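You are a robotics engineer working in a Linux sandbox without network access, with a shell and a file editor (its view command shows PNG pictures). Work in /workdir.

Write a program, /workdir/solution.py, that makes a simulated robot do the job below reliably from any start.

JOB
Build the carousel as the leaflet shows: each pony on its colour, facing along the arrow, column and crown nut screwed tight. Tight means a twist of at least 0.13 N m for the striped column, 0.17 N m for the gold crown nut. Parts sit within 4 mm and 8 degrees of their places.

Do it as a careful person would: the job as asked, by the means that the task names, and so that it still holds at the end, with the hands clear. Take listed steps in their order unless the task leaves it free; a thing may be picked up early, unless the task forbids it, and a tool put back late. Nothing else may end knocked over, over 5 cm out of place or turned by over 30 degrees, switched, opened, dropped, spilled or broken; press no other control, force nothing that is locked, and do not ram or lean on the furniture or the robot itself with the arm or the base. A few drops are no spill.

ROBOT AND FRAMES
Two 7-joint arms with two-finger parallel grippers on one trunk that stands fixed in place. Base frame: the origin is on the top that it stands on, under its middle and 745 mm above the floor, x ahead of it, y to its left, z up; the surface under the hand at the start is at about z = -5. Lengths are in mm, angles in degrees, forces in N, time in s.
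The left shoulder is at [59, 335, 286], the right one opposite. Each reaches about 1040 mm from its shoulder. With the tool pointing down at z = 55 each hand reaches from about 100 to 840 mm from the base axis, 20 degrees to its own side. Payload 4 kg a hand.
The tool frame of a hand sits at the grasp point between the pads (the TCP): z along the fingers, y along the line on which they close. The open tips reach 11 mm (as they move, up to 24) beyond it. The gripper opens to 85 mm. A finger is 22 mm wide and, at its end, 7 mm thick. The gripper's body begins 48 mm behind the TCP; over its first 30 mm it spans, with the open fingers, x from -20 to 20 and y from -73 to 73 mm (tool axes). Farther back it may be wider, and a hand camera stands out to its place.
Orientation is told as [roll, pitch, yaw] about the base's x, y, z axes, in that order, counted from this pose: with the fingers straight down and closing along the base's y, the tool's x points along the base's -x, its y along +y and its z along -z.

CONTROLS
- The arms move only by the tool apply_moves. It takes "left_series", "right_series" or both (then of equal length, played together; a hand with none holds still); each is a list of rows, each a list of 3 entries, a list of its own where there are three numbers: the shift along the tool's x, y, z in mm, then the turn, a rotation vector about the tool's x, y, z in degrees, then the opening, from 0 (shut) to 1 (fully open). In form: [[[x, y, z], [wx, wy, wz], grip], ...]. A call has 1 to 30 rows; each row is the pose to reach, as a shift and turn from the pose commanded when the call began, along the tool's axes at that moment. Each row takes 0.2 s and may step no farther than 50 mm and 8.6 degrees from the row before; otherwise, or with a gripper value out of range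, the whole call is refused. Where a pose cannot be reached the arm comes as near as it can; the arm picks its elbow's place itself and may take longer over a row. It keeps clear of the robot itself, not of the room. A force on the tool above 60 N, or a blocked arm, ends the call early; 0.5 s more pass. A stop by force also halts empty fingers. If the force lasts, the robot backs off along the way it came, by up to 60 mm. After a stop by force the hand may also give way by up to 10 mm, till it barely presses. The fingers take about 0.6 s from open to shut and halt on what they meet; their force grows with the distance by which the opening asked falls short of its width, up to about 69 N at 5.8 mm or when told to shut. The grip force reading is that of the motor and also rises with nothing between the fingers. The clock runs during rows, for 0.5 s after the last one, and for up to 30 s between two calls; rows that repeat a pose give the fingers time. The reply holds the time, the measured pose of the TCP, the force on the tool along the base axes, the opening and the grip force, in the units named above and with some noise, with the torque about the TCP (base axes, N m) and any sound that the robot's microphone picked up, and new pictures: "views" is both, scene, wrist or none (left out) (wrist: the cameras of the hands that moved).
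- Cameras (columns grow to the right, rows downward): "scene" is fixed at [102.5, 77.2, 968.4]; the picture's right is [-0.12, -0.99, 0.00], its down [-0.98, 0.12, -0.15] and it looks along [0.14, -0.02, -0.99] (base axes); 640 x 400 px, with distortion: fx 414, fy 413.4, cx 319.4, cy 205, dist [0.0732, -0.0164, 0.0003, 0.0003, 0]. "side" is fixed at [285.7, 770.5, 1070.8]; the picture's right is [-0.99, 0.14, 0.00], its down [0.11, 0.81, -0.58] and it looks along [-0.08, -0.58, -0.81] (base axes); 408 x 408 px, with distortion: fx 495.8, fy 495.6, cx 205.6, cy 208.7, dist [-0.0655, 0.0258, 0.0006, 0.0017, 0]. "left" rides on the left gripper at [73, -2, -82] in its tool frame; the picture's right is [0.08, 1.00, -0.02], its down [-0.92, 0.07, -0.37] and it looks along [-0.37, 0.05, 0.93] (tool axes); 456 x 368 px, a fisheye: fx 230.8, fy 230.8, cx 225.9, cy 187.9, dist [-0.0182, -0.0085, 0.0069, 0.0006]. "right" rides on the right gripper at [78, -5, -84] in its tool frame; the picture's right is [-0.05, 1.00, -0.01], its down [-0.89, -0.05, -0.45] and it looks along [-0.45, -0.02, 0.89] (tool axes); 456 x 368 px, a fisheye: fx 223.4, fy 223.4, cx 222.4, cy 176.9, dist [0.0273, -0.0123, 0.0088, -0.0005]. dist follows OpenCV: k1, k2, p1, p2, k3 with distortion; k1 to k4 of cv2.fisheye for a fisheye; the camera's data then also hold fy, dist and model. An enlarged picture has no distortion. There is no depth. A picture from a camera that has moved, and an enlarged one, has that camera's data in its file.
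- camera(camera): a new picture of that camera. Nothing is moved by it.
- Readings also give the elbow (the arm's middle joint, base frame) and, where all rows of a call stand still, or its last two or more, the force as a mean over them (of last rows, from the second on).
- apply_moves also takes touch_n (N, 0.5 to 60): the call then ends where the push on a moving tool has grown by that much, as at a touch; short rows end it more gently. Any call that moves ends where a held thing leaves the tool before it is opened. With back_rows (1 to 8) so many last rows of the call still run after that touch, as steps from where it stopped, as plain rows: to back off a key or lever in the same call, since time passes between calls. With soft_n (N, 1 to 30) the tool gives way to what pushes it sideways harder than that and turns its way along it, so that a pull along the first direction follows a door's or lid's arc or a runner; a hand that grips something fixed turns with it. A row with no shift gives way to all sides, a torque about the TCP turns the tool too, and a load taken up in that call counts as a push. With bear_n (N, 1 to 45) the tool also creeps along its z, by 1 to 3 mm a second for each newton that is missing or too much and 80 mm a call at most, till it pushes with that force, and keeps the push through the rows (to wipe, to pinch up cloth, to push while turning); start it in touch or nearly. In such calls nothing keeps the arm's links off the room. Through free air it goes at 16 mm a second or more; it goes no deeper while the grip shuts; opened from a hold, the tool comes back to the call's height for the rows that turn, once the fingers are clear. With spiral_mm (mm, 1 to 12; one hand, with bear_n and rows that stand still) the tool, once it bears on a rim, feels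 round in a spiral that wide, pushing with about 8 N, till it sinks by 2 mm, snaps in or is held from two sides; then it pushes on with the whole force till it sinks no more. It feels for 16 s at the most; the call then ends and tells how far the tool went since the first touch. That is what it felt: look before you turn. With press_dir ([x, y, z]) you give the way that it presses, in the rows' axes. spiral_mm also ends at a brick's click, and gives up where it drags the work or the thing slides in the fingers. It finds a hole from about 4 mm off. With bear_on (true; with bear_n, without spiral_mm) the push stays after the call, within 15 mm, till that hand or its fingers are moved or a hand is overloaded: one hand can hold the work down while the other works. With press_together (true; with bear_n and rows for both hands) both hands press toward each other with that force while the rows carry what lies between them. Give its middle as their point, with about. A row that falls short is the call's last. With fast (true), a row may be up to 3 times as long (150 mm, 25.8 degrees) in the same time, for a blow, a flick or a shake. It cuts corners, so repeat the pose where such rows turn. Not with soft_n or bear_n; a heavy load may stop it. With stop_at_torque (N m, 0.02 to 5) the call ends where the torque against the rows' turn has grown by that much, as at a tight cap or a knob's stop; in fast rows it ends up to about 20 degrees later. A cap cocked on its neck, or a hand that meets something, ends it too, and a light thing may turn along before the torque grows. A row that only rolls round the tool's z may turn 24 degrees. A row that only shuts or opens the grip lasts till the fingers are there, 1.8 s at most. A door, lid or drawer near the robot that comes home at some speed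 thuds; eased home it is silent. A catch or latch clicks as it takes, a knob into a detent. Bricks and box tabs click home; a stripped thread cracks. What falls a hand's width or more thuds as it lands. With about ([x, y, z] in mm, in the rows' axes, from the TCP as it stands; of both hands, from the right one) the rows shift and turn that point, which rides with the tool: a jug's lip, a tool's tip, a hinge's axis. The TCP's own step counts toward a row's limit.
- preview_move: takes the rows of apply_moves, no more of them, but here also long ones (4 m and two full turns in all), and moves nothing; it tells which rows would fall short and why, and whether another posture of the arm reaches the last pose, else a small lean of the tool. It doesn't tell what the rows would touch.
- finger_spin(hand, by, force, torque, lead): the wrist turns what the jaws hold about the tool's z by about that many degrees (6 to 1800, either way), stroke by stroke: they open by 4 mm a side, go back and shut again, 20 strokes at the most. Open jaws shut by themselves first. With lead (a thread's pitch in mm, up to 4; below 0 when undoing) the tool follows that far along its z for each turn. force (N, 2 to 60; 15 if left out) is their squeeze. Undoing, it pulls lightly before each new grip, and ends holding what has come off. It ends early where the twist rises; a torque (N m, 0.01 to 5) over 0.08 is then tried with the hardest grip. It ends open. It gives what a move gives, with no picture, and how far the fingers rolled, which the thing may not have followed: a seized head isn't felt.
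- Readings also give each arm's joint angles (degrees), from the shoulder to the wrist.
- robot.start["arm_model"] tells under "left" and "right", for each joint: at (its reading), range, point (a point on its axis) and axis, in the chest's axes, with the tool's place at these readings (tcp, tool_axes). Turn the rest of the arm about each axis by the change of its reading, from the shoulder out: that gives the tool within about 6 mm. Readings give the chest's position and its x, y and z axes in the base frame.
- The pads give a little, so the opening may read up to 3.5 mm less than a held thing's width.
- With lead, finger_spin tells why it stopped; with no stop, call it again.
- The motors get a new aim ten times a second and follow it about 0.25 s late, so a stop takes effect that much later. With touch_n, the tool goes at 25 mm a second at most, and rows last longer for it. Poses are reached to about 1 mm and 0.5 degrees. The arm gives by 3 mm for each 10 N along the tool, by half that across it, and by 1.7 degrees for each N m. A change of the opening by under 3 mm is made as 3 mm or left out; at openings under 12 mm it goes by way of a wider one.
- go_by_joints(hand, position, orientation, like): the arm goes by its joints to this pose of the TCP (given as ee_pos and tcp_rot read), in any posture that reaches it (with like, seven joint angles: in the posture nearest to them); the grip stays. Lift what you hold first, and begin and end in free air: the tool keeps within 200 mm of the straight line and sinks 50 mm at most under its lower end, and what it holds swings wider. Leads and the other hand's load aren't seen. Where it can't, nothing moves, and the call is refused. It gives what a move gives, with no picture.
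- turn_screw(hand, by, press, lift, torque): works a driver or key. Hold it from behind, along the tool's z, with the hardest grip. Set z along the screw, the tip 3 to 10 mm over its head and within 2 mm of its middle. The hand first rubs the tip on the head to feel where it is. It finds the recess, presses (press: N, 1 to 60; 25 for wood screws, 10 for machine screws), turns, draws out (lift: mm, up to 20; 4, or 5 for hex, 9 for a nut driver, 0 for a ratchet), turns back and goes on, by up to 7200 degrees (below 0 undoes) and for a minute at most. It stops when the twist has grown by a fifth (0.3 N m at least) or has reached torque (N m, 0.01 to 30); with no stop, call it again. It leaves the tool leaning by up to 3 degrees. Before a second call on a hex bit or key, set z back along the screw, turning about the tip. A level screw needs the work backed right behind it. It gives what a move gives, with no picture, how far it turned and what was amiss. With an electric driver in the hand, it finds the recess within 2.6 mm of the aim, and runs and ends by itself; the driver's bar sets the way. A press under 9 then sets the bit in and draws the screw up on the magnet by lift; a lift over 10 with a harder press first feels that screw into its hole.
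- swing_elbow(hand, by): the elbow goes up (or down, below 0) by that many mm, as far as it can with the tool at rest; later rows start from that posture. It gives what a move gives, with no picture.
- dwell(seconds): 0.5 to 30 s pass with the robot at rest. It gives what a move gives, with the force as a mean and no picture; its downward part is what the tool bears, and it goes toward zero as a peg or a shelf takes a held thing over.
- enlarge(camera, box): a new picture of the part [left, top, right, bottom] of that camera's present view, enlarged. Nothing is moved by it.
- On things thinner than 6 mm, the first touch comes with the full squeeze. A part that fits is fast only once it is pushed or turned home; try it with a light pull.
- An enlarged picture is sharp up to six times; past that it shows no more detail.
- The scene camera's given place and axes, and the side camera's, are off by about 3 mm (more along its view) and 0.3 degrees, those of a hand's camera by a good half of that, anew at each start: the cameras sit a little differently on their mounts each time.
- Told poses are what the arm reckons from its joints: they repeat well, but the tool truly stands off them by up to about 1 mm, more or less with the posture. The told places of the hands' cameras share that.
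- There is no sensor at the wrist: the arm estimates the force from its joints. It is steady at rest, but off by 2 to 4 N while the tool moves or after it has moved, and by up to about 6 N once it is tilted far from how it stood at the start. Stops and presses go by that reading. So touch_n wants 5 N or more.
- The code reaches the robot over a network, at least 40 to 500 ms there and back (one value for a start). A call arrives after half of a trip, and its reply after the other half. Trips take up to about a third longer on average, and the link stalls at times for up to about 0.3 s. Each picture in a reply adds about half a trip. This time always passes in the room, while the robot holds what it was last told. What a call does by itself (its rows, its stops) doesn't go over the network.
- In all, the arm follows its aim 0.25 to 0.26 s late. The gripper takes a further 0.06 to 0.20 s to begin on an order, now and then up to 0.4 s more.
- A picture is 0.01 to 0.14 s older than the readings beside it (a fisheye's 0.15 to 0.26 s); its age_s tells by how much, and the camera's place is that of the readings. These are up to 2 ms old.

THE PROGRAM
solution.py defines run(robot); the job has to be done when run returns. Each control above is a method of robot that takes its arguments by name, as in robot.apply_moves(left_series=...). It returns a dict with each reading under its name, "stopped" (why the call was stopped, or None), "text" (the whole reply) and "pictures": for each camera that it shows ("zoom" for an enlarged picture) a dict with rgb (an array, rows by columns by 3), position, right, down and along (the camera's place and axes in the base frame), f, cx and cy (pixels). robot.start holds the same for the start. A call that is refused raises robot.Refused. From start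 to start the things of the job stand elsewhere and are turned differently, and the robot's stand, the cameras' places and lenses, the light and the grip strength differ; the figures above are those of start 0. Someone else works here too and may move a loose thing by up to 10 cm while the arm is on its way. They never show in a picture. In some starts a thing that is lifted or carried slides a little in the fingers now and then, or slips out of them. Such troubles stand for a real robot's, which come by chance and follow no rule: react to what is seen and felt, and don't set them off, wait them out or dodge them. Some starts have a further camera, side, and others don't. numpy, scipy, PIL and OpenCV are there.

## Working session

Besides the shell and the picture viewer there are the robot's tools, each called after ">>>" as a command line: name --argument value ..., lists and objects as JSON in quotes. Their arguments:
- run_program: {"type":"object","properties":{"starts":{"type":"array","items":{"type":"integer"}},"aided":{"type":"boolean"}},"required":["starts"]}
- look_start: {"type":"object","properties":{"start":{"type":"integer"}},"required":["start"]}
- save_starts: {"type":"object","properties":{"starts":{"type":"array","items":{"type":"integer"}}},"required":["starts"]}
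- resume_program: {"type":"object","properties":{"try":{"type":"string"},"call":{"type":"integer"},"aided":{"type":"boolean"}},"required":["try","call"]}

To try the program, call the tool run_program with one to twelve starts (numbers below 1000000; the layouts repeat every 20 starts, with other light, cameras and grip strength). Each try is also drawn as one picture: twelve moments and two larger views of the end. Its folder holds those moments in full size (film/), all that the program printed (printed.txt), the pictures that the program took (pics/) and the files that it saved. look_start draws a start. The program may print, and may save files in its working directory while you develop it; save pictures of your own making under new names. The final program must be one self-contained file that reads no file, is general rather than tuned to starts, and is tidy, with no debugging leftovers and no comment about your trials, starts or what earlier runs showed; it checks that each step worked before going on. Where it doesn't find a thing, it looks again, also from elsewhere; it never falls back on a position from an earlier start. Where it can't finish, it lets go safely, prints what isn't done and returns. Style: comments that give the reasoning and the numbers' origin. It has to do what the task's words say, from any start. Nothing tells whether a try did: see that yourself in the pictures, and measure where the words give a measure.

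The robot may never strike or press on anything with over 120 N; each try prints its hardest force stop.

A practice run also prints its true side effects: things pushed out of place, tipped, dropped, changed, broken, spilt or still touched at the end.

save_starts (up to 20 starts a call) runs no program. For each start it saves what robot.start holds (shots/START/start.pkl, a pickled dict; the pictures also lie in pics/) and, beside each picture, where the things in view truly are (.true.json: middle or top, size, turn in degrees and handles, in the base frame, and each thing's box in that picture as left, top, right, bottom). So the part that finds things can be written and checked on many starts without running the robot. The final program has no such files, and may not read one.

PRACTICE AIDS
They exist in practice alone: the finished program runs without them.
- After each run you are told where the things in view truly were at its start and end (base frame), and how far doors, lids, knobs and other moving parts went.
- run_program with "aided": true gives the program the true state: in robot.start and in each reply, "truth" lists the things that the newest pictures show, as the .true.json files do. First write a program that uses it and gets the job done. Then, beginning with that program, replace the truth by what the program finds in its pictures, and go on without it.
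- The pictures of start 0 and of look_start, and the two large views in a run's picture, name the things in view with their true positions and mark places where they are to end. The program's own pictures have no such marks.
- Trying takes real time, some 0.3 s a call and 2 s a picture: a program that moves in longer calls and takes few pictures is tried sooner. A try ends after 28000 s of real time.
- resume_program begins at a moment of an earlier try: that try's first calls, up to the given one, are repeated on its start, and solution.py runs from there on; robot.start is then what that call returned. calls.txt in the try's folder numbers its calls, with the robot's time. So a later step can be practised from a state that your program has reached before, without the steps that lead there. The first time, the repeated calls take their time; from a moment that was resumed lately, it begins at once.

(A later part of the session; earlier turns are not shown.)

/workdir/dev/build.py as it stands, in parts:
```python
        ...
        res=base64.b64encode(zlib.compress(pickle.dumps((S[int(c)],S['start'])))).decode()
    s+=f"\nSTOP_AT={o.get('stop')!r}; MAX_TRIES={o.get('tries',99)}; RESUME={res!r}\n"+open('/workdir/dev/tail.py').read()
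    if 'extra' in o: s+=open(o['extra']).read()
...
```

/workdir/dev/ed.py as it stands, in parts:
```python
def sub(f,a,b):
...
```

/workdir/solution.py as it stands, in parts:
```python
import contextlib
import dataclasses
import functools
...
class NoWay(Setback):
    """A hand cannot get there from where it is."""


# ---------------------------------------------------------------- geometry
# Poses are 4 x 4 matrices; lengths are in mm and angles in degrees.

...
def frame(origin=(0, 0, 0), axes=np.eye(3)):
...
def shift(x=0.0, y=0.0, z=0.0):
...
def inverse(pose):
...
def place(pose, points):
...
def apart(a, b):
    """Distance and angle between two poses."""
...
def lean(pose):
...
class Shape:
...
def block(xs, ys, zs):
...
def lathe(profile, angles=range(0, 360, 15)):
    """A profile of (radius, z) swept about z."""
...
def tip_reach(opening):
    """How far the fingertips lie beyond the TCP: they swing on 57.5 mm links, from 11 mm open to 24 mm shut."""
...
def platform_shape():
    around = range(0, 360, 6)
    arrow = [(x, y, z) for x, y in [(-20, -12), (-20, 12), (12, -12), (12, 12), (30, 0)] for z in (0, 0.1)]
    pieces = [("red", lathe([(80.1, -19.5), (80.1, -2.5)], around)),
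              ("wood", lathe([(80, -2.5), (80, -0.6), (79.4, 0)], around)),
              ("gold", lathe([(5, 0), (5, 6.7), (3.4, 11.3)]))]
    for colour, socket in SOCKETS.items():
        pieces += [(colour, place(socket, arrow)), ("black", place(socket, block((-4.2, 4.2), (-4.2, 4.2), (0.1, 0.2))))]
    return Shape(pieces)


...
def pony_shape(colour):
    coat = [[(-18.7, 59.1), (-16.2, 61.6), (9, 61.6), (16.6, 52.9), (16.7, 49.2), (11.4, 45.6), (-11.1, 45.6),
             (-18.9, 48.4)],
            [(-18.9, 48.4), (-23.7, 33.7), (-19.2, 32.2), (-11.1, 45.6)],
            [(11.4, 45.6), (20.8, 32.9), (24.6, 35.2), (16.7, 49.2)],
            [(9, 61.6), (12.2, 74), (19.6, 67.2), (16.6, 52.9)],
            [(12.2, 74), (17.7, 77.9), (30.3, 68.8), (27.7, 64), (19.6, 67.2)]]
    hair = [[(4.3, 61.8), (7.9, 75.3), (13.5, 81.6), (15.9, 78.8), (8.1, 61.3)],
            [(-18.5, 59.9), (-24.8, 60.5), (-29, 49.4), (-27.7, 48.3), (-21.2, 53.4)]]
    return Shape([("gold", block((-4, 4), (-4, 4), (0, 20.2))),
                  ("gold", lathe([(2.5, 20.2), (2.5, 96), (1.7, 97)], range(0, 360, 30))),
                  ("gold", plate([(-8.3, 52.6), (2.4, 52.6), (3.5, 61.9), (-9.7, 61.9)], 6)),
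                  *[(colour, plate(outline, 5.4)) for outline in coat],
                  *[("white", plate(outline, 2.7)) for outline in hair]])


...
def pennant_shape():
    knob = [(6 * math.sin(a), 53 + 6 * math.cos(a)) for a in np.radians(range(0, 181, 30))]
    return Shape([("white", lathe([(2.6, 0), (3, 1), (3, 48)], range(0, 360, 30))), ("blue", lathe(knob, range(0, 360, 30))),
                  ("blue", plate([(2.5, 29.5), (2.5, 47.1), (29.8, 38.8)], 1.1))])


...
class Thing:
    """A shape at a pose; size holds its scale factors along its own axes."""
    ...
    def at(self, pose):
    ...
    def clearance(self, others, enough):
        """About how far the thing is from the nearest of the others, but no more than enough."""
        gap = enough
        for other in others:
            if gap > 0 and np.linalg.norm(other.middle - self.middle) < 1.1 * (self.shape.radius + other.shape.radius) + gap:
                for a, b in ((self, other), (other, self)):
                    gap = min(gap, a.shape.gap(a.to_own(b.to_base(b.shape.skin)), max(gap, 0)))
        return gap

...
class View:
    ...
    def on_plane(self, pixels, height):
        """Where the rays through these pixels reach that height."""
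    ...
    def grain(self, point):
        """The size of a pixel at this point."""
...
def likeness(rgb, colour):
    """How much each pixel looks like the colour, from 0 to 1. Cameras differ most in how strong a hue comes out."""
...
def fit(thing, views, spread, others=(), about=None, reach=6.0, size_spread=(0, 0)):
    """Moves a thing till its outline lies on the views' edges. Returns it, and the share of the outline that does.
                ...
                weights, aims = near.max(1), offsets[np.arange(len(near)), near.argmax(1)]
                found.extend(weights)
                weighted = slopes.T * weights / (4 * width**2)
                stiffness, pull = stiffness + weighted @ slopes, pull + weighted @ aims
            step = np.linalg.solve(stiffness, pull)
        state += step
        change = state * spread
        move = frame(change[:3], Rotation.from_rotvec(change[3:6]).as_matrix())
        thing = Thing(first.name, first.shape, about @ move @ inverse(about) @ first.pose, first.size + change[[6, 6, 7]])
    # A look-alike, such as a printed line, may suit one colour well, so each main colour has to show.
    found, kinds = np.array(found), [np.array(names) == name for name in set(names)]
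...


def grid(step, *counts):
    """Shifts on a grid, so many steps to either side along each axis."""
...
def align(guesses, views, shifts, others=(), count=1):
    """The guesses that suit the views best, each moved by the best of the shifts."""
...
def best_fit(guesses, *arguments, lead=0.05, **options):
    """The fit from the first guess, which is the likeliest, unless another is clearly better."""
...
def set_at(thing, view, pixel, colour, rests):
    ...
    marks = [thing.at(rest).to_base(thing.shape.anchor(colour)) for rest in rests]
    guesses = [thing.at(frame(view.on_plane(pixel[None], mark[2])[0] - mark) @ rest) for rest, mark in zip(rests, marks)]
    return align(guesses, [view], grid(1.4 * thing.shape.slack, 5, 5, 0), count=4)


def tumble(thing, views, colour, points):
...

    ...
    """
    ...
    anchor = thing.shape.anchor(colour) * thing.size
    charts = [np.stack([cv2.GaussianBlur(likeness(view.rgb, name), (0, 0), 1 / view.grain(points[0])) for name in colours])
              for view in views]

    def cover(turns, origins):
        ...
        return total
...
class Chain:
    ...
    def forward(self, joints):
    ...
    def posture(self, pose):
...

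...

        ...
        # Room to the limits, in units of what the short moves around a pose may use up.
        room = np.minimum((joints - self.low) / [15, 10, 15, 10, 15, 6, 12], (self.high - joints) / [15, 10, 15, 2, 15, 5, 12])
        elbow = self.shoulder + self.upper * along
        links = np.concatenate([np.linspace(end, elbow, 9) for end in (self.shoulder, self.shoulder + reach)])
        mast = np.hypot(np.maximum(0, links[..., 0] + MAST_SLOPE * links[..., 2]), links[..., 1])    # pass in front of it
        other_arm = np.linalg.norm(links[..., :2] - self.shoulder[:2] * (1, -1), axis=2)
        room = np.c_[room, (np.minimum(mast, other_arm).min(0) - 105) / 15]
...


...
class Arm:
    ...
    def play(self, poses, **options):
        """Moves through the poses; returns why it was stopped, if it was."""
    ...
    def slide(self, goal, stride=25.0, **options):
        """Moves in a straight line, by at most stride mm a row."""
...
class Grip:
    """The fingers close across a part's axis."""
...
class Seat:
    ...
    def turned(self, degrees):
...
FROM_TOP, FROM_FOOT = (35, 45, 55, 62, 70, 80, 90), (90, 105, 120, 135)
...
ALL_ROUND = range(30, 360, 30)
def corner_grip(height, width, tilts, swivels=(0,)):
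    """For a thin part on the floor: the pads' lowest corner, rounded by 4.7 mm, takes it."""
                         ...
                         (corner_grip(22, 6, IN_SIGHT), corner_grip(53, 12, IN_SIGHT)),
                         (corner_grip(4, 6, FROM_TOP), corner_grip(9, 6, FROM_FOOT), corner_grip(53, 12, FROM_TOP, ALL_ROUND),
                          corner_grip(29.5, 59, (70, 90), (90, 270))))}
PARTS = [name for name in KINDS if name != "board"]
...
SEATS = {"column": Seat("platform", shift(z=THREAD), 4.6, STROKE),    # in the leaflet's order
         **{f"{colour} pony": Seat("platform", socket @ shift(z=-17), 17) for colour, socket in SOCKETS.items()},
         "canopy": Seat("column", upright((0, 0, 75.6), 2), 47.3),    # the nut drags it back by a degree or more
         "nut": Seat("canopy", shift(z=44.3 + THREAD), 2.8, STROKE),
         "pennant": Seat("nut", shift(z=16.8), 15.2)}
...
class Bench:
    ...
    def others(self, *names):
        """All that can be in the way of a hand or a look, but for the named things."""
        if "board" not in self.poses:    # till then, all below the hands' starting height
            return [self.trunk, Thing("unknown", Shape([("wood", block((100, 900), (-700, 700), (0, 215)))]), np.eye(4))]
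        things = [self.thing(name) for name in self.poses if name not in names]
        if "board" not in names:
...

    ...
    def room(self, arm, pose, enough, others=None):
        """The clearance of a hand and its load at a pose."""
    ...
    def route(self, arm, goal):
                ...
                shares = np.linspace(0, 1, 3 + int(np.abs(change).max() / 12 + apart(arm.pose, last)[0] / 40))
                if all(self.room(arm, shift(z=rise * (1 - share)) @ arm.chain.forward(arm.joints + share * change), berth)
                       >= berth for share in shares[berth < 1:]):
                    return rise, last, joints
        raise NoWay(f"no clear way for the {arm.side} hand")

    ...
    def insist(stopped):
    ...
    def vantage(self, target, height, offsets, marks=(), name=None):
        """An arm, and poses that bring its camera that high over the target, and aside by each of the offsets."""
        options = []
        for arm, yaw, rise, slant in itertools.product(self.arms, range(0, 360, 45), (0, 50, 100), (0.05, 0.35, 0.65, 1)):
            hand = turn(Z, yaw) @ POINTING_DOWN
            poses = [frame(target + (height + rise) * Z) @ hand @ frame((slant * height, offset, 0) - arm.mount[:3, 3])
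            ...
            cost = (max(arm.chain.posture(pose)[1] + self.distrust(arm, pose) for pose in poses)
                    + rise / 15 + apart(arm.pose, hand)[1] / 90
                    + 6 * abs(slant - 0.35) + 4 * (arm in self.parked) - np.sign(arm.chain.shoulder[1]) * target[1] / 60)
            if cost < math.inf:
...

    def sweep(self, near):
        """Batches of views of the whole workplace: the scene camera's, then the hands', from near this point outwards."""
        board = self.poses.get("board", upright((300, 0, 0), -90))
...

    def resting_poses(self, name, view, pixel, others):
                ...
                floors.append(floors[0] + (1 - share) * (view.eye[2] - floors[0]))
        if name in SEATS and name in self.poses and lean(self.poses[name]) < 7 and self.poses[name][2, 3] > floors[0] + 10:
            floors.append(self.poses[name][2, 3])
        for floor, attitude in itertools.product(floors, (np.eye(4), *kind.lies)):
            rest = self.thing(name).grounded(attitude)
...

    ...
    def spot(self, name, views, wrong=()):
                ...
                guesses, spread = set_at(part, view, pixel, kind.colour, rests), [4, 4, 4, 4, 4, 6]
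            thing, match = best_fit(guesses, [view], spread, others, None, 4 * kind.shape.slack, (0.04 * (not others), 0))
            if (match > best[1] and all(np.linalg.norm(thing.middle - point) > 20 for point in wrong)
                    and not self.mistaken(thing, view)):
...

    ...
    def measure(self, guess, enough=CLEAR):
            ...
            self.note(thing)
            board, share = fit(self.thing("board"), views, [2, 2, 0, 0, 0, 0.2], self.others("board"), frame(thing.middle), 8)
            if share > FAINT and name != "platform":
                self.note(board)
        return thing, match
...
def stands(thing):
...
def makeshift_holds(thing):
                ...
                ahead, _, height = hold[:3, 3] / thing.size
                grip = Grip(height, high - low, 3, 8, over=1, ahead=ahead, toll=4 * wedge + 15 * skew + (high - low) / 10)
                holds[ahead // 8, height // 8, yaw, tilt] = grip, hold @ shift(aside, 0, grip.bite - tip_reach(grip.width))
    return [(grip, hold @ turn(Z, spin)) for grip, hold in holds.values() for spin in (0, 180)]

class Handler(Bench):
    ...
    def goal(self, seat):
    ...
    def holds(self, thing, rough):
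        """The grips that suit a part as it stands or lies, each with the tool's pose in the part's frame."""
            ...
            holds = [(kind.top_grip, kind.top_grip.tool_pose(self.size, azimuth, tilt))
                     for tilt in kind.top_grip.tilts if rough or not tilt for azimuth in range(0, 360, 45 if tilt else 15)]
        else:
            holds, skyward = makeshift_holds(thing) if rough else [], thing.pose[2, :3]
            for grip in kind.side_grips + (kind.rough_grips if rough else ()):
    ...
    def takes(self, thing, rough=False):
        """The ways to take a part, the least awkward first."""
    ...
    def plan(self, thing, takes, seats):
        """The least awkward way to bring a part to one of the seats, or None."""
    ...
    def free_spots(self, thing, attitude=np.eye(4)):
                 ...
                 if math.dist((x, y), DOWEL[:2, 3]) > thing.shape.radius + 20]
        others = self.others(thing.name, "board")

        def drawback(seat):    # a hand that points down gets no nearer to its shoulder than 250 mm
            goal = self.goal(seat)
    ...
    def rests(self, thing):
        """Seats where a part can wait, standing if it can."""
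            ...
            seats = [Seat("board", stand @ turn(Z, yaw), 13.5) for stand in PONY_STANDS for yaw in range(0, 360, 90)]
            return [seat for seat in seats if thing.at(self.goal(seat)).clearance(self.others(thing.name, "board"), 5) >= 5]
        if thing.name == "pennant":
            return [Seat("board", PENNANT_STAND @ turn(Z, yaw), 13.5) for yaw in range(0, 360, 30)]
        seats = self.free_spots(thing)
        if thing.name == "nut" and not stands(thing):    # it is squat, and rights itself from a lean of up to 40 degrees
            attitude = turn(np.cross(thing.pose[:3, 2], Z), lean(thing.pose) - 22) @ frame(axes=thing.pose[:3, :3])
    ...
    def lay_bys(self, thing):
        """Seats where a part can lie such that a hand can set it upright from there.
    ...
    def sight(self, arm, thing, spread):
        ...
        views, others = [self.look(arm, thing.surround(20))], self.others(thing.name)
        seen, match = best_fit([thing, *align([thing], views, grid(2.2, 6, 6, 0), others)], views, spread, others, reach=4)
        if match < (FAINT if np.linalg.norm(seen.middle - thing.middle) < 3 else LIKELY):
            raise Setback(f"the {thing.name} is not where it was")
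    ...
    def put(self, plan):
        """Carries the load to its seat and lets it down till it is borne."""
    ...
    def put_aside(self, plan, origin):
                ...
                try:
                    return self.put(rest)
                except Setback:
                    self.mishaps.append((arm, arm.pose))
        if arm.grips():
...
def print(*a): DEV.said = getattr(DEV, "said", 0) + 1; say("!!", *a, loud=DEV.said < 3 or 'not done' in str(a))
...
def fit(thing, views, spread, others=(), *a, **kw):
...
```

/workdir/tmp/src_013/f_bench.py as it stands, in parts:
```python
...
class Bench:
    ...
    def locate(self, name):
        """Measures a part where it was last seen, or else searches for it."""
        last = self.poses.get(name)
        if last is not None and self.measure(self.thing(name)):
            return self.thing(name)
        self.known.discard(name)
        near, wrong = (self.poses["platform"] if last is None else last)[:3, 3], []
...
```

```bash
cd /workdir; cat src/h_job.py; cat dev/tail.py
```

```text
# --------------------------------------------------------------------- job

def sits(off):
    """Whether a part at this pose from its seat is in it: near the seat, nothing else holds it upright at that height."""
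    return np.linalg.norm(off[:2, 3]) < 15 and -THREAD - 7 < off[2, 3] < 3 and lean(off) < 7


class Job(Handler):
    def __init__(self, robot):
        super().__init__(robot)
        self.tight = set()
        self.shaken = False    # the carousel may have been shifted or turned

    def screw(self, plan, thread):
        """Screws the load down the rest of its thread, stroke by stroke, till it has twice held more than is asked.

        The torque reading wanders by 0.07 N m, so its zero is taken both from the free turning and from opening the
        fingers on the spot. The platform stands loose and turns along at 0.1 to 0.2 N m, and at 0.02 more for each
        newton that presses it down. But the press uses up the pads' friction, so several presses are tried.
        """
        arm, name = plan.arm, plan.arm.load.name
        top = place(arm.pose @ arm.load.pose, plan.hold[:3, 3])    # on the part's axis, level with the TCP
        free, held, turned, stroke = arm.twists[-6:], [], 0, 0

        def due():
            return top - min(thread, PITCH * turned / 360) * Z

        def twist(degrees, press):
            nonlocal turned, stroke
            if not arm.load or stroke > -STROKE - 30 or arm.pose[2, 3] < due()[2] - 3:    # the pads creep under a press
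                self.release(plan)
                level = upright(due(), heading(arm.pose) + 180) @ POINTING_DOWN
                back = [turn(Z, angle) for angle in steps(-stroke, 20)]
                self.insist(arm.slide(level) or arm.play([arm.pose @ roll for roll in back]) or arm.slide(level @ back[-1]))
                self.close_on(plan, self.thing(name, arm.pose @ inverse(plan.hold)))
                stroke = 0
            turned, stroke = turned + degrees, stroke + degrees
            point = place(arm.pose @ arm.load.pose, plan.hold[:3, 3])
            poses = [upright((*top[:2], point[2]), angle) @ frame(-point) @ arm.pose for angle in steps(-degrees, 8)]
            self.insist(arm.play(poses, **({"bear_n": press} if press else {})))
            return arm.twists[-1]

        while PITCH * turned / 360 < thread - 2.7:    # the stop is still more than a turn away
            free.append(twist(43, 6))
        while PITCH * turned / 360 < thread + 5:
            free.append(twist(8, 9))
            if free[-1] < np.median(free) + 0.1:
                continue
            for count in itertools.count():
                reading = arm.twists[-1]
                self.release(plan)
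                held.append(reading - (arm.twists[-1] + np.median(free)) / 2)
                if sum(value > TIGHT[name] + 0.04 for value in held) == 2:    # that measure is off by 0.04
                    return
                if sum(value > 0.1 for value in held) == 14:
                    return print(f"the {name} is at its stop, but the pads slip at about {max(held):.2f} N m")
                if count and np.mean(held[-2:]) < 0.09:    # it still turns freely
                    break
                twist((15, 8)[count % 2], (7, 4, 12)[count % 3])    # a fresh grip has up to 10 degrees of slack
        raise Setback(f"the {name} does not come tight")

    def misfit(self, thing):
        """A part's pose from its final seat, as the views that measured it show both."""
        seat = SEATS[thing.name]
        if seat.base in self.built:
            under = frame((thing.pose - self.goal(seat))[:3, 3] * (1, 1, 0))
            # Above the deck, a part at its seat's height shows where the carousel has got to.
            if sits(inverse(self.goal(seat) if seat.base == "platform" else under @ self.goal(seat)) @ thing.pose):
                self.note(self.thing(seat.base, under @ self.poses[seat.base]))
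                base, match = fit(self.thing(seat.base), self.views, [2, 2, 1, 0, 0, 5], self.others(seat.base))
                if match > LIKELY:
                    self.note(base)
        return inverse(self.goal(seat)) @ thing.pose

    def choose(self, thing, off):
        """The plan for a part's next move: a turn in its seat, into its seat, upright, or else to where there is room."""
        name, seat = thing.name, SEATS[thing.name]
        if sits(off):
            seat = dataclasses.replace(seat.turned(heading(off)), sweep=seat.sweep or -askew(name, off))
            return self.plan(thing, self.takes(thing), [seat])
        if stands(thing):
            takes, yaws = self.takes(thing, not seat.sweep), np.arange(0, 360, KINDS[name].period or 15)
        else:    # only the pennant goes straight from lying to its seat, where it is turned afterwards
            takes, yaws = self.takes(thing), range(0, 360 * (name == "pennant"), 15)
        return (self.plan(thing, takes, [seat.turned(yaw) for yaw in yaws]) or self.plan(thing, takes, self.rests(thing))
                or self.plan(thing, self.takes(thing, True), self.rests(thing) if stands(thing) else self.lay_bys(thing)))

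    def move(self, thing, off):
        plan = self.choose(thing, off)
        if plan is None:
            self.wary = False
            raise Setback(f"no hand gets at the {thing.name}")
        try:
            self.grasp(plan, thing)
            origin = plan.arm.pose @ plan.arm.load.pose
            try:
                if not sits(off):
                    self.put(plan)
            except Setback:
                self.mishaps.append((plan.arm, plan.arm.pose))
                self.put_aside(plan, origin)
                raise
            if plan.seat.sweep == STROKE:
                self.shaken = True
                self.screw(plan, max(0, THREAD + off[2, 3] * sits(off)))
                self.tight.add(thing.name)
            elif sits(off):
                self.insist(plan.arm.slide(plan.arm.pose @ turn(Z, -plan.seat.sweep)))
        except Setback:
            self.mishaps.append((plan.arm, thing.pose @ plan.hold))
            raise
        finally:
            self.withdraw(plan)

    def set_upright(self, name):
        """Stands a lying part up. Tells whether it was seen to stand already."""
        thing = self.locate(name)
        if not stands(thing):
            self.move(thing, self.misfit(thing))
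        return stands(thing)

    def advance(self, name):
        """Brings a part one move nearer to its place. Tells whether it was seen to be there already."""
        expected = name in self.tight or name in self.poses and sits(inverse(self.goal(SEATS[name])) @ self.poses[name])
        thing = self.locate(name)
        off = self.misfit(thing)
        if expected and not sits(off):    # it must not be lifted before the platform has been looked for too
            raise Setback(f"the {name} is not seen in its seat")
        if not sits(off) or abs(askew(name, off)) > 7 or name in TIGHT.keys() - self.tight:
            self.move(thing, off)
            return False
        pose = self.goal(SEATS[name]) @ upright(off[:3, 3] * Z, askew(name, off))
        # A round part passes the platform's heading on to what it bears.
        self.poses[name] = upright(pose[:3, 3], heading(pose if KINDS[name].period else self.poses["platform"]))
        self.built.append(name)
        return True

    def colours_shown(self, platform, views):
        """How well the ponies' and arrows' colours show in the views, if the platform has this pose."""
        marks, total = np.array(block(range(-15, 16, 5), (-8, 8), [0]) + block(range(-15, 16, 5), [0], (31, 34))), 0
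        for view, (colour, socket) in itertools.product(views, SOCKETS.items()):
            points = platform.to_base(place(socket, marks))
            hidden = [other.hides(view.eye, points) for other in (*view.hands, self.thing("canopy"))]
            seen = view.shows(points) & ~np.any(hidden, axis=0)
            total += np.sum(seen * (likeness(view.colour_at(points[None]), colour) - 0.35))
        return total

    def find_carousel(self):
        if "canopy" not in self.built:
            self.locate("platform")
        else:    # the canopy looks the same every 60 degrees, and need not have turned as far as the platform
            canopy, platform = self.locate("canopy"), self.thing("platform")
            views = self.close_views(platform)
            turns = [platform.at(platform.pose @ turn(Z, angle)) for angle in range(0, 360, 3)]
            self.note(max(turns, key=lambda guess: self.colours_shown(guess, views)))
            platform, match = fit(self.thing("platform"), views, FLAT, self.others("platform"))
            if match > LIKELY:
                self.note(platform)
            self.poses["canopy"] = upright(self.poses["canopy"][:3, 3], heading(canopy.pose))

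    def persist(self, step, name, attempts):
        """Repeats a step till it reports success."""
        for _ in range(attempts):
            try:
                if self.shaken:
                    self.shaken = False
                    self.find_carousel()
                if step(name):
                    return True
            except Setback as trouble:
                print(trouble)
                self.shaken = True
        return False

    def build(self):
        self.survey()
        nut_stands = False
        for name in SEATS:
            if name in ("column", "canopy") and not nut_stands:    # before it rolls away, or the canopy overhangs it
                nut_stands = self.persist(self.set_upright, "nut", 5)
            if not self.persist(self.advance, name, 14):
                raise Setback(f"the {name} could not be fitted")


def run(robot):
    job = Job(robot)
    try:
        job.build()
    except Setback as trouble:
        print(f"{trouble}; not done:", ", ".join(name for name in SEATS if name not in job.built))
    with contextlib.suppress(Setback):    # the hands have let go already
        job.park(*job.arms)


# ===================================================== development tail
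import pickle, time, base64, zlib, sys, traceback
np.set_printoptions(precision=1, suppress=True, linewidth=220)
class DEV:
    calls = 0; clock = 0; truth = {}; when = {}; shots = 0; job = None; depth = 0; saved = {}; log = open("log.txt", "w"); last = None; cpu = time.process_time()
def say(*a, loud=False):
    text = f"[{DEV.calls:4d} {DEV.clock:6.1f}] " + " " * DEV.depth + " ".join(f"{x:.2f}" if isinstance(x, float) else str(x) for x in a)
    DEV.log.write(text + "\n"); DEV.log.flush()
    if loud: sys.stdout.write(text + "\n")
def print(*a): DEV.said = getattr(DEV, "said", 0) + 1; say("!!", *a, loud=DEV.said < 3 or 'not done' in str(a))
def ptxt(p): return f"{p[:3, 3]} yaw {heading(p):.1f} lean {lean(p):.1f}"
KEY = {"nut": "crown nut", "board": "work board", "platform": "carousel platform", "column": "striped column", "canopy": "striped canopy", "pennant": "blue pennant"}
def take_truth(r):
    for t in r.get("truth") or []:
        DEV.truth[t["name"]] = t; DEV.when[t["name"]] = DEV.calls
def vs_truth(th):
    k = KEY.get(th.name, th.name.replace(" pony", " carousel pony"))
    for n, t in DEV.truth.items():
        if k in n:
            return f"| err {th.middle - t['centre']} yaw {wrap(heading(th.pose) - t['yaw']):.0f} tilt {t['tilt']} age {DEV.calls - DEV.when[n]}"
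    return ""
class Proxy:
    def __init__(self, robot):
        self._r = robot; self.start = robot.start; self.Refused = robot.Refused; take_truth(robot.start)
    def __getattr__(self, name):
        f = getattr(self._r, name)
        def g(**kw):
            DEV.calls += 1
            try: r = f(**kw)
            except self.Refused as e:
                DEV.calls -= 1; say("REFUSED", name, str(e)[:150], {k: np.round(v) for k, v in kw.items() if k in ("position", "orientation", "like")}, "hand" in kw and np.round(DEV.last[kw["hand"] + "_joint angles"])); raise
            DEV.last = r
            DEV.clock = r.get("clock", DEV.clock); take_truth(r)
            if r.get("stopped"): say("stopped:", r["stopped"][:110])
            for k in r:
                if k not in self.start and r[k] and not any(w in k for w in ("truth", "mean force", "joints allow", "stopped", "stops so far")): say("EXTRA", k, r[k])
            for line in r.get("text", "").splitlines():
                if any(w in line for w in ("sound", "heard", "thud", "crack", "click")): say("SOUND", line[:200])
            if "bear_n" in kw:
                sd = "left" if "left_series" in kw else "right"
                say("bear_n", kw["bear_n"], round(kw[sd + "_series"][-1][1][2]), r[sd + "_ee_pos"], r[sd + "_wrist_force"], "q7", r[sd + "_joint angles"][6], "T", r[sd + "_ft_torque"][2])
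            return r
        return g
def overlay(view, th, text, others):
    k = 400 / max(view.rgb.shape[:2]) * 1.5
    im = cv2.resize(np.clip(view.rgb[:, :, ::-1], 0, 255).astype(np.uint8), None, fx=k, fy=k, interpolation=cv2.INTER_CUBIC)
    P, N, col, _ = th.outline(view, 1.5, others)
    if len(P):
        w = max(0.3, 0.7 * view.grain(P.mean(0))); off, ev = edges_across(view, P, N, col, 3 * w + 1); E = (ev * np.exp(-0.5 * (off / w)**2)).max(1)
        for (u, v), e in zip((view.pixels(P) + 0.5) * k - 0.5, E):
            cv2.circle(im, (int(u * 8), int(v * 8)), 10, (255, 255, 0) if e > 0.5 else (0, 0, 255), -1, cv2.LINE_AA, 3)
    cv2.putText(im, text, (3, 20), 0, 0.7, (0, 255, 255), 2)
    return im
_fit = fit
def fit(thing, views, spread, others=(), *a, **kw):
    out, match = _fit(thing, views, spread, others, *a, **kw)
    f = sys._getframe(1)
    while f.f_code.co_name in ("<genexpr>", "<listcomp>", "refine", "best_fit"): f = f.f_back
    who = f.f_code.co_name
    if who not in ("spot",) and kw.get("reach") != 8:
        DEV.shots += 1
        say(f"fit#{DEV.shots} {who} {thing.name} m={match:.2f} moved {out.middle - thing.middle}", ptxt(out.pose), vs_truth(out))
        for i, v in enumerate(views[:2] if thing.name != "board" or who != "measure" else []):
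            cv2.imwrite(f"f{DEV.shots:03d}_{i}.jpg", overlay(v, out, f"{DEV.shots} {who} {thing.name} {match:.2f}", others))
    return out, match
def traced(cls, name, before=None, after=None):
    f = getattr(cls, name)
    def g(self, *a, **kw):
        if before: say(name, before(self, *a, **kw))
        DEV.depth += 1
        try: r = f(self, *a, **kw)
        finally: DEV.depth -= 1
        if after: say(name, "->", after(self, r, *a, **kw))
        return r
    setattr(cls, name, g)
_View = View.__init__
def _vinit(self, picture, offset=(0, 0, 0), hands=()):
    _View(self, picture, offset, hands)
    arm = next((a for a in DEV.job.arms if hands and np.allclose(a.pose, hands[0].pose)), None)
    DEV.saved[DEV.calls] = dict(picture, rgb=cv2.imencode(".jpg", picture["rgb"], [1, 96])[1], offset=offset, tool=arm and arm.pose, width=arm and arm.width,
                                truth=DEV.last.get("truth"), state=state_of(DEV.job), side=arm and arm.side)
View.__init__ = _vinit
def state_of(job):
    return dict(poses={k: v.copy() for k, v in job.poses.items()}, size=job.size.copy(), built=list(job.built), tight=set(job.tight), parked=[a.side for a in job.parked],
                arms={a.side: (a.mount_error, a.mount_match, a.opening, a.load and (a.load.name, a.load.pose)) for a in job.arms}, calls=DEV.calls)
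traced(Arm, "swing", after=lambda s, r, g, j: f"{s.side} {ptxt(s.pose)} q {s.joints.round()} like {j.round()}")
traced(Arm, "set_fingers", after=lambda s, r, o: f"{s.side} {o:.1f} reads {s.width} gf {DEV.last.get(s.side + '_gripper_force')} T {s.twists[-1]}")
traced(Arm, "calibrate", after=lambda s, r: f"{s.side} {s.mount_error} {s.mount_match:.2f}")
_slide = Arm.slide
def _sl(s, goal, stride=25.0, **o):
    r = _slide(s, goal, stride, **o)
    if o and (stride < 25 or r or "bear_n" in o): say("slide", o, "left", goal[:3, 3] - s.pose[:3, 3], ptxt(s.pose), "F", s.force, f"T {s.twists[-1]:.2f} w {s.width}")
    return r
Arm.slide = _sl
traced(Bench, "spot", after=lambda s, r, name, views, *a, **k: f"{name} m={r[1]:.2f} " + (ptxt(r[0].pose) + vs_truth(r[0]) if r[0] else ""))
traced(Bench, "measure", lambda s, g, *a: g.name, lambda s, r, *a: f"{r[1]:.2f} size {np.array2string(s.size, precision=3)}")
traced(Handler, "plan", after=lambda s, r, th, seats, *a: r and f"{r.arm.side} h{r.grip.height} tool {ptxt(th.pose @ r.hold)} to {r.seat.base} tool {ptxt(s.goal(r.seat) @ r.hold)} cpu {time.process_time() - DEV.cpu:.0f}")
for _n in ("grasp", "put", "release", "withdraw"): traced(Handler, _n, lambda *a: "")
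traced(Bench, "step_out", lambda *a: ""); traced(Job, "find_carousel", after=lambda s, r: ptxt(s.poses["platform"]))
traced(Job, "screw", lambda *a: "", lambda s, r, *a: s.tight)
traced(Job, "misfit", after=lambda s, r, th: f"{th.name} {ptxt(r)}")
STATES = {}
def _adv(s, name):
    STATES[DEV.calls] = state_of(s)
    if name == STOP_AT: raise KeyboardInterrupt
    DEV.tries = getattr(DEV, "tries", []) + [name]
    if DEV.tries.count(name) > MAX_TRIES: raise KeyboardInterrupt
    return name
traced(Job, "advance", _adv); traced(Job, "set_upright", lambda s, name: STATES.update({DEV.calls: state_of(s)}))
_init = Job.__init__
def _jinit(self, robot):
    DEV.job = self
    if RESUME:
        st, start = pickle.loads(zlib.decompress(base64.b64decode(RESUME)))
        pics = {c: robot.camera(camera=c)["pictures"][c] for c in ("scene", "left", "right")}
        robot.start = {**start, **robot.start, "pictures": pics}
    _init(self, robot)
    STATES["start"] = {k: v for k, v in robot.start.items() if k not in ("pictures", "truth")}
    if RESUME:
        self.poses, self.size, self.built, self.tight = st["poses"], st["size"], st["built"], st["tight"]; DEV.calls += st["calls"]
        for a in self.arms:
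            a.mount_error, a.mount_match, a.opening, _ = st["arms"][a.side]
            if a.side in st["parked"]: self.parked.add(a)
        self.survey = lambda: None
        for n in self.built: SEATS.pop(n, None)
Job.__init__ = _jinit
_run = run
def run(robot):
    try:
        _run(Proxy(robot))
    except KeyboardInterrupt:
        say("halted", loud=True)
    except Exception:
        say(traceback.format_exc()[-900:], loud=True)
    say("built", len(DEV.job.built) - 1, "tries", len(getattr(DEV, "tries", [])), f"cpu {time.process_time() - DEV.cpu:.0f} pics {len(DEV.saved)}", loud=True)
    DEV.saved = dict(list(DEV.saved.items())[:250])
    pickle.dump(dict(views=DEV.saved, states=STATES), open("dump.pkl", "wb"))
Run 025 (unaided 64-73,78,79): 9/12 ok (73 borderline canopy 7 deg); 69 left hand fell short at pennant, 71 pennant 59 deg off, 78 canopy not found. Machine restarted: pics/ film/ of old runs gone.
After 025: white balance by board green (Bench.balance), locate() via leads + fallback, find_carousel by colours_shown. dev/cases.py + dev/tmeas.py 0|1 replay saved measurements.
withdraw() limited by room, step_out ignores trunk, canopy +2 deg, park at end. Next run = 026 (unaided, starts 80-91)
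```

```bash
cd /workdir; ls runs/026_start81 | grep -v '^f[0-9]' ; ls runs/026_start81/film; for d in runs/026_start*; do echo $d $(tail -1 $d/log.txt); done; awk 'length>120{print FILENAME": "FNR": "length}' src/*.py
```

```text
calls.txt
dump.pkl
film
film.png
log.txt
pics
printed.txt
solution.py
00_0s.png
01_44s.png
02_82s.png
03_124s.png
04_189s.png
05_265s.png
06_364s.png
07_505s.png
08_695s.png
09_813s.png
10_953s.png
11_1114s.png
runs/026_start80 [ 747 1290.8] built 8 tries 17 cpu 66 pics 79
runs/026_start81 [ 677 1113.7] built 8 tries 18 cpu 59 pics 93
runs/026_start82 [ 588 1100.4] built 8 tries 17 cpu 60 pics 83
runs/026_start83 [ 700 1241.7] built 8 tries 20 cpu 120 pics 108
runs/026_start89 [ 721 1222.8] built 8 tries 18 cpu 57 pics 88
runs/026_start91 [ 990 1464.4] built 8 tries 18 cpu 69 pics 95
runs/026_start93 [ 832 1296.3] built 8 tries 17 cpu 76 pics 87
runs/026_start94 [ 741 1294.6] built 8 tries 20 cpu 91 pics 102
runs/026_start95 [ 730 1273.8] built 8 tries 17 cpu 62 pics 92
runs/026_start96 [ 641 1038.0] built 8 tries 18 cpu 78 pics 91
runs/026_start97 [ 812 1279.9] built 8 tries 18 cpu 64 pics 91
runs/026_start98 [ 650 1169.6] built 8 tries 18 cpu 65 pics 90
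src/b_shapes.py: 142: 121
src/b_shapes.py: 184: 125
src/c_vision.py: 41: 125
src/c_vision.py: 201: 122
src/c_vision.py: 257: 121
src/c_vision.py: 269: 123
src/d_arm.py: 57: 127
src/d_arm.py: 60: 122
src/e_kit.py: 82: 126
src/f_bench.py: 36: 121
src/f_bench.py: 65: 122
src/f_bench.py: 155: 122
src/f_bench.py: 161: 121
src/f_bench.py: 176: 122
src/f_bench.py: 199: 123
src/f_bench.py: 242: 122
src/f_bench.py: 330: 126
src/g_handling.py: 52: 122
src/g_handling.py: 53: 123
src/g_handling.py: 70: 123
src/g_handling.py: 148: 124
src/g_handling.py: 152: 121
src/g_handling.py: 181: 123
src/h_job.py: 6: 122
src/h_job.py: 36: 124
src/h_job.py: 78: 122
src/h_job.py: 87: 121
src/h_job.py: 88: 122
```

View /workdir/runs/026_start81/film.png

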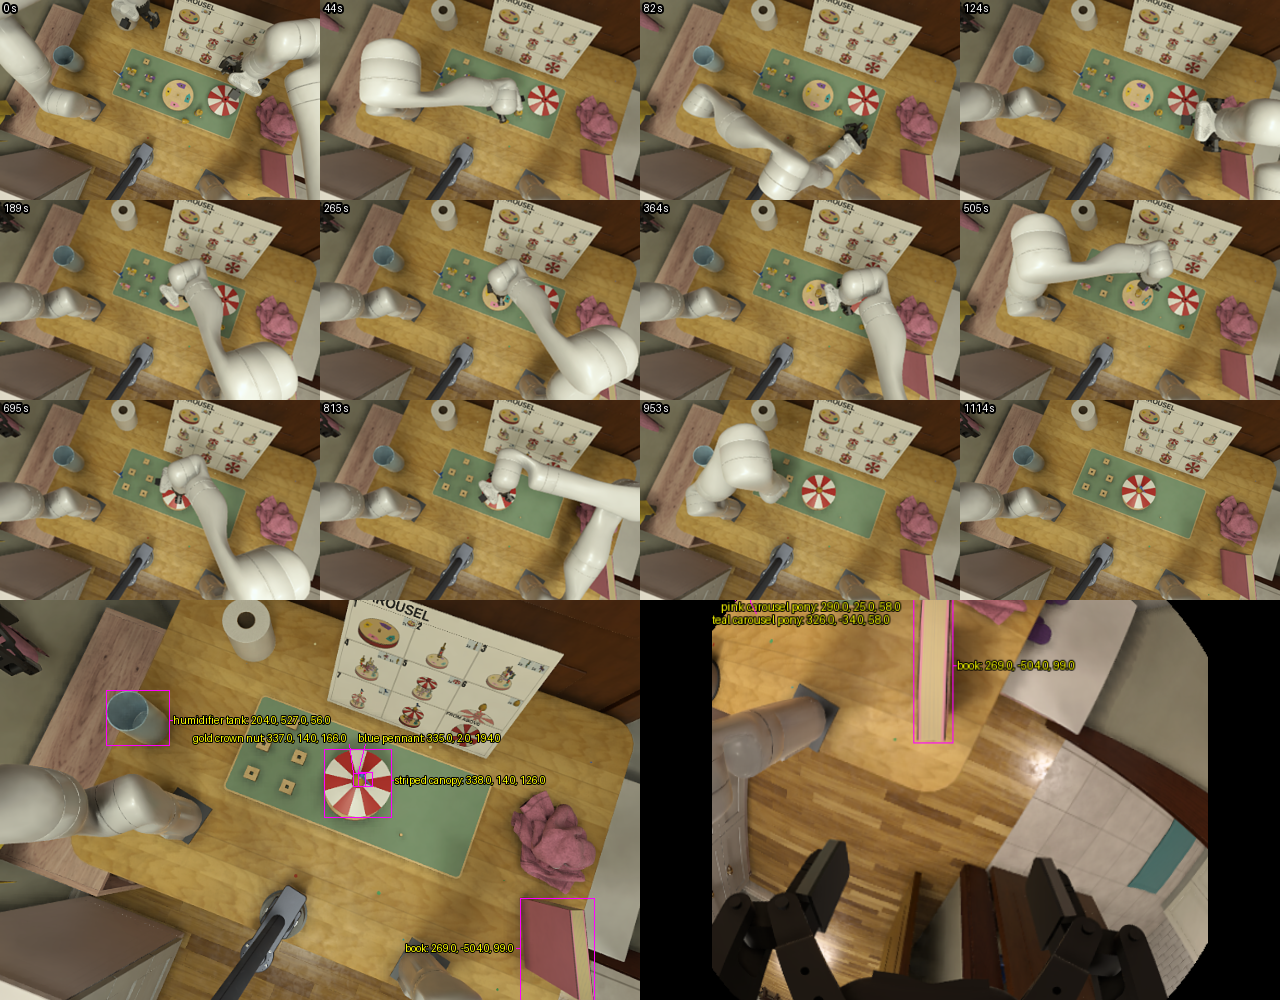

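```bash
cd /workdir; cat dev/ed.py; cat > tmp/tidy.py <<'EOF'
import sys; sys.path.insert(0,'/workdir/dev')
from ed import *
sub('a','import contextlib\n','''"""Builds the toy carousel in the leaflet's order: column, four ponies, canopy, crown nut, pennant.

Each part has a model of convex pieces. It is spotted by its colour, and measured by fitting the model's outline to
the edges in two close pictures from a hand's camera. A planner then picks the arm and the grip for the part's next
move: into its seat or, if it lies, to a place where it can stand. Parts are set in by sight and touch. Column and
nut are screwed down till they have twice held more than the torque asked for. After every move the part is measured
again, and the next one is only begun when it has been seen in its seat; so a part that has slipped, or that someone
has moved, is simply sought and taken again.
"""

import contextlib
''')
sub('a','''    """A hand cannot get there from where it is."""
''','''    """A hand cannot get there from where it is."""


TROUBLES = (Setback, ValueError, cv2.error)    # the last two come of a picture with nothing in it to measure
''')
sub('b','''        pieces += [(colour, place(socket, arrow)), ("black", place(socket, block((-4.2, 4.2), (-4.2, 4.2), (0.1, 0.2))))]
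''','''        pieces += [(colour, place(socket, arrow)),
                   ("black", place(socket, block((-4.2, 4.2), (-4.2, 4.2), (0.1, 0.2))))]
''')
sub('b','''range(0, 360, 30))), ("blue", lathe(knob, range(0, 360, 30))),
''','''range(0, 360, 30))),
                  ("blue", lathe(knob, range(0, 360, 30))),
''')
sub('c','''            if gap > 0 and np.linalg.norm(other.middle - self.middle) < 1.1 * (self.shape.radius + other.shape.radius) + gap:
''','''            extent = 1.1 * (self.shape.radius + other.shape.radius)    # sizes vary by some percent
            if gap > 0 and np.linalg.norm(other.middle - self.middle) < extent + gap:
''')
sub('c','''        thing = Thing(first.name, first.shape, about @ move @ inverse(about) @ first.pose, first.size + change[[6, 6, 7]])
''','''        pose = about @ move @ inverse(about) @ first.pose
        thing = Thing(first.name, first.shape, pose, first.size + change[[6, 6, 7]])
''')
sub('c','''    guesses = [thing.at(frame(view.on_plane(pixel[None], mark[2])[0] - mark) @ rest) for rest, mark in zip(rests, marks)]
''','''    guesses = [thing.at(frame(view.on_plane(pixel[None], mark[2])[0] - mark) @ rest)
               for rest, mark in zip(rests, marks)]
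''')
sub('c','''    charts = [np.stack([cv2.GaussianBlur(likeness(view.rgb, name), (0, 0), 1 / view.grain(points[0])) for name in colours])
              for view in views]
''','''    charts = [np.stack([cv2.GaussianBlur(likeness(view.rgb, name), (0, 0), 1 / view.grain(points[0]))
                        for name in colours]) for view in views]
''')
sub('d','''        room = np.minimum((joints - self.low) / [15, 10, 15, 10, 15, 6, 12], (self.high - joints) / [15, 10, 15, 2, 15, 5, 12])
''','''        room = np.minimum((joints - self.low) / [15, 10, 15, 10, 15, 6, 12],
                          (self.high - joints) / [15, 10, 15, 2, 15, 5, 12])
        # The links have to pass in front of the mast, and clear of the other arm's base.
''')
sub('d','''links[..., 1])    # pass in front of it
''','''links[..., 1])
''')
sub('e','''corner_grip(9, 6, FROM_FOOT), corner_grip(53, 12, FROM_TOP, ALL_ROUND),
                          corner_grip(29.5''','''corner_grip(9, 6, FROM_FOOT),
                          corner_grip(53, 12, FROM_TOP, ALL_ROUND), corner_grip(29.5''')
sub('f','''            return [self.trunk, Thing("unknown", Shape([("wood", block((100, 900), (-700, 700), (0, 215)))]), np.eye(4))]
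''','''            unknown = Shape([("wood", block((100, 900), (-700, 700), (0, 215)))])
            return [self.trunk, Thing("unknown", unknown, np.eye(4))]
''')
sub('f','''                if all(self.room(arm, shift(z=rise * (1 - share)) @ arm.chain.forward(arm.joints + share * change), berth)
                       >= berth for share in shares[berth < 1:]):
''','''                way = (shift(z=rise * (1 - share)) @ arm.chain.forward(arm.joints + share * change)
                       for share in shares[berth < 1:])
                if all(self.room(arm, pose, berth) >= berth for pose in way):
''')
sub('f','''        options = []
        for arm, yaw, rise, slant in itertools.product(self.arms, range(0, 360, 45), (0, 50, 100), (0.05, 0.35, 0.65, 1)):
''','''        options, slants = [], (0.05, 0.35, 0.65, 1)
        for arm, yaw, rise, slant in itertools.product(self.arms, range(0, 360, 45), (0, 50, 100), slants):
''')
sub('f','''                    + rise / 15 + apart(arm.pose, hand)[1] / 90
                    + 6 * abs(slant - 0.35) + 4 * (arm in self.parked)''','''                    + rise / 15 + apart(arm.pose, hand)[1] / 90 + 6 * abs(slant - 0.35)
                    + 4 * (arm in self.parked)''')
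sub('f','''"""Batches of views of the whole workplace: the scene camera's, then the hands', from near this point outwards."""''','''"""Batches of views of the whole workplace: the scene camera's, then the hands', from this point outwards."""''')
sub('f','''        if name in SEATS and name in self.poses and lean(self.poses[name]) < 7 and self.poses[name][2, 3] > floors[0] + 10:
            floors.append(self.poses[name][2, 3])
''','''        last = self.poses.get(name)
        if name in SEATS and last is not None and lean(last) < 7 and last[2, 3] > floors[0] + 10:
            floors.append(last[2, 3])
''')
sub('f','''            thing, match = best_fit(guesses, [view], spread, others, None, 4 * kind.shape.slack, (0.04 * (not others), 0))
''','''            thing, match = best_fit(guesses, [view], spread, others, reach=4 * kind.shape.slack,
                                    size_spread=(0.04 * (not others), 0))
''')
sub('f','''            board, share = fit(self.thing("board"), views, [2, 2, 0, 0, 0, 0.2], self.others("board"), frame(thing.middle), 8)
''','''            board, share = fit(self.thing("board"), views, [2, 2, 0, 0, 0, 0.2], self.others("board"),
                               about=frame(thing.middle), reach=8)
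''')
sub('g','''                grip = Grip(height, high - low, 3, 8, over=1, ahead=ahead, toll=4 * wedge + 15 * skew + (high - low) / 10)
                holds[ahead // 8, height // 8, yaw, tilt] = grip, hold @ shift(aside, 0, grip.bite - tip_reach(grip.width))
''','''                toll = 4 * wedge + 15 * skew + (high - low) / 10
                grip = Grip(height, high - low, 3, 8, over=1, ahead=ahead, toll=toll)
                hold = hold @ shift(aside, 0, grip.bite - tip_reach(grip.width))
                holds[ahead // 8, height // 8, yaw, tilt] = grip, hold
''')
sub('g','''                     for tilt in kind.top_grip.tilts if rough or not tilt for azimuth in range(0, 360, 45 if tilt else 15)]
''','''                     for tilt in kind.top_grip.tilts if rough or not tilt
                     for azimuth in range(0, 360, 45 if tilt else 15)]
''')
sub('g','''            return [seat for seat in seats if thing.at(self.goal(seat)).clearance(self.others(thing.name, "board"), 5) >= 5]
''','''            others = self.others(thing.name, "board")
            return [seat for seat in seats if thing.at(self.goal(seat)).clearance(others, 5) >= 5]
''')
sub('g','''# it is squat, and rights itself from a lean of up to 40 degrees''','''# being squat, it rights itself from a lean of 40 degrees''')
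sub('g','''        seen, match = best_fit([thing, *align([thing], views, grid(2.2, 6, 6, 0), others)], views, spread, others, reach=4)
''','''        guesses = [thing, *align([thing], views, grid(2.2, 6, 6, 0), others)]
        seen, match = best_fit(guesses, views, spread, others, reach=4)
''')
sub('h','''"""Whether a part at this pose from its seat is in it: near the seat, nothing else holds it upright at that height."""''','''"""Whether a part at this pose from its seat is in it: nothing else there holds it upright at that height."""''')
sub('h','''                self.insist(arm.slide(level) or arm.play([arm.pose @ roll for roll in back]) or arm.slide(level @ back[-1]))
''','''                self.insist(arm.slide(level))
                self.insist(arm.play([arm.pose @ roll for roll in back]))
                self.insist(arm.slide(level @ back[-1]))
''')
sub('h','''"""The plan for a part's next move: a turn in its seat, into its seat, upright, or else to where there is room."""''','''"""The plan for a part's next move: a turn in its seat, into its seat, upright, or to where there is room."""''')
sub('h','''        return (self.plan(thing, takes, [seat.turned(yaw) for yaw in yaws]) or self.plan(thing, takes, self.rests(thing))
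                or self.plan(thing, self.takes(thing, True), self.rests(thing) if stands(thing) else self.lay_bys(thing)))
''','''        last_resorts = self.rests if stands(thing) else self.lay_bys
        return (self.plan(thing, takes, [seat.turned(yaw) for yaw in yaws])
                or self.plan(thing, takes, self.rests(thing))
                or self.plan(thing, self.takes(thing, True), last_resorts(thing)))
''')
sub('h','''                    self.put(plan)
            except Setback:
''','''                    self.put(plan)
            except TROUBLES:
''')
sub('h','''            except Setback as trouble:
                print(trouble)''','''            except TROUBLES as trouble:
                print(trouble)''')
sub('h','''    except Setback as trouble:
        print(f"{trouble}; not done:"''','''    except TROUBLES as trouble:
        print(f"{trouble}; not done:"''')
sub('g','''                    return self.put(rest)
                except Setback:
''','''                    return self.put(rest)
                except TROUBLES:
''')
EOF
python3 tmp/tidy.py; awk 'length>120{print FILENAME": "FNR": "length}' src/*.py; diff -r tmp/src_026 src | grep -c '^[<>]'; python3 dev/build.py final; grep -n -i -E 'trial|start [0-9]|earlier|run [0-9]|debug|truth|open\(|pickle' solution.py
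```

```text
def sub(f,a,b):
    f='/workdir/'+f if '/' in f else __import__('glob').glob(f'/workdir/src/{f}*')[0]
    s=open(f).read(); assert s.count(a)==1,(f,s.count(a),a); open(f,'w').write(s.replace(a,b))

def cut(f,a,b,new):
    """replace from a up to (not including) b"""
    import glob
    f=glob.glob(f'/workdir/src/{f}*')[0]; s=open(f).read(); i=s.index(a); j=s.index(b,i); open(f,'w').write(s[:i]+new+s[j:])
110
1843 lines
```

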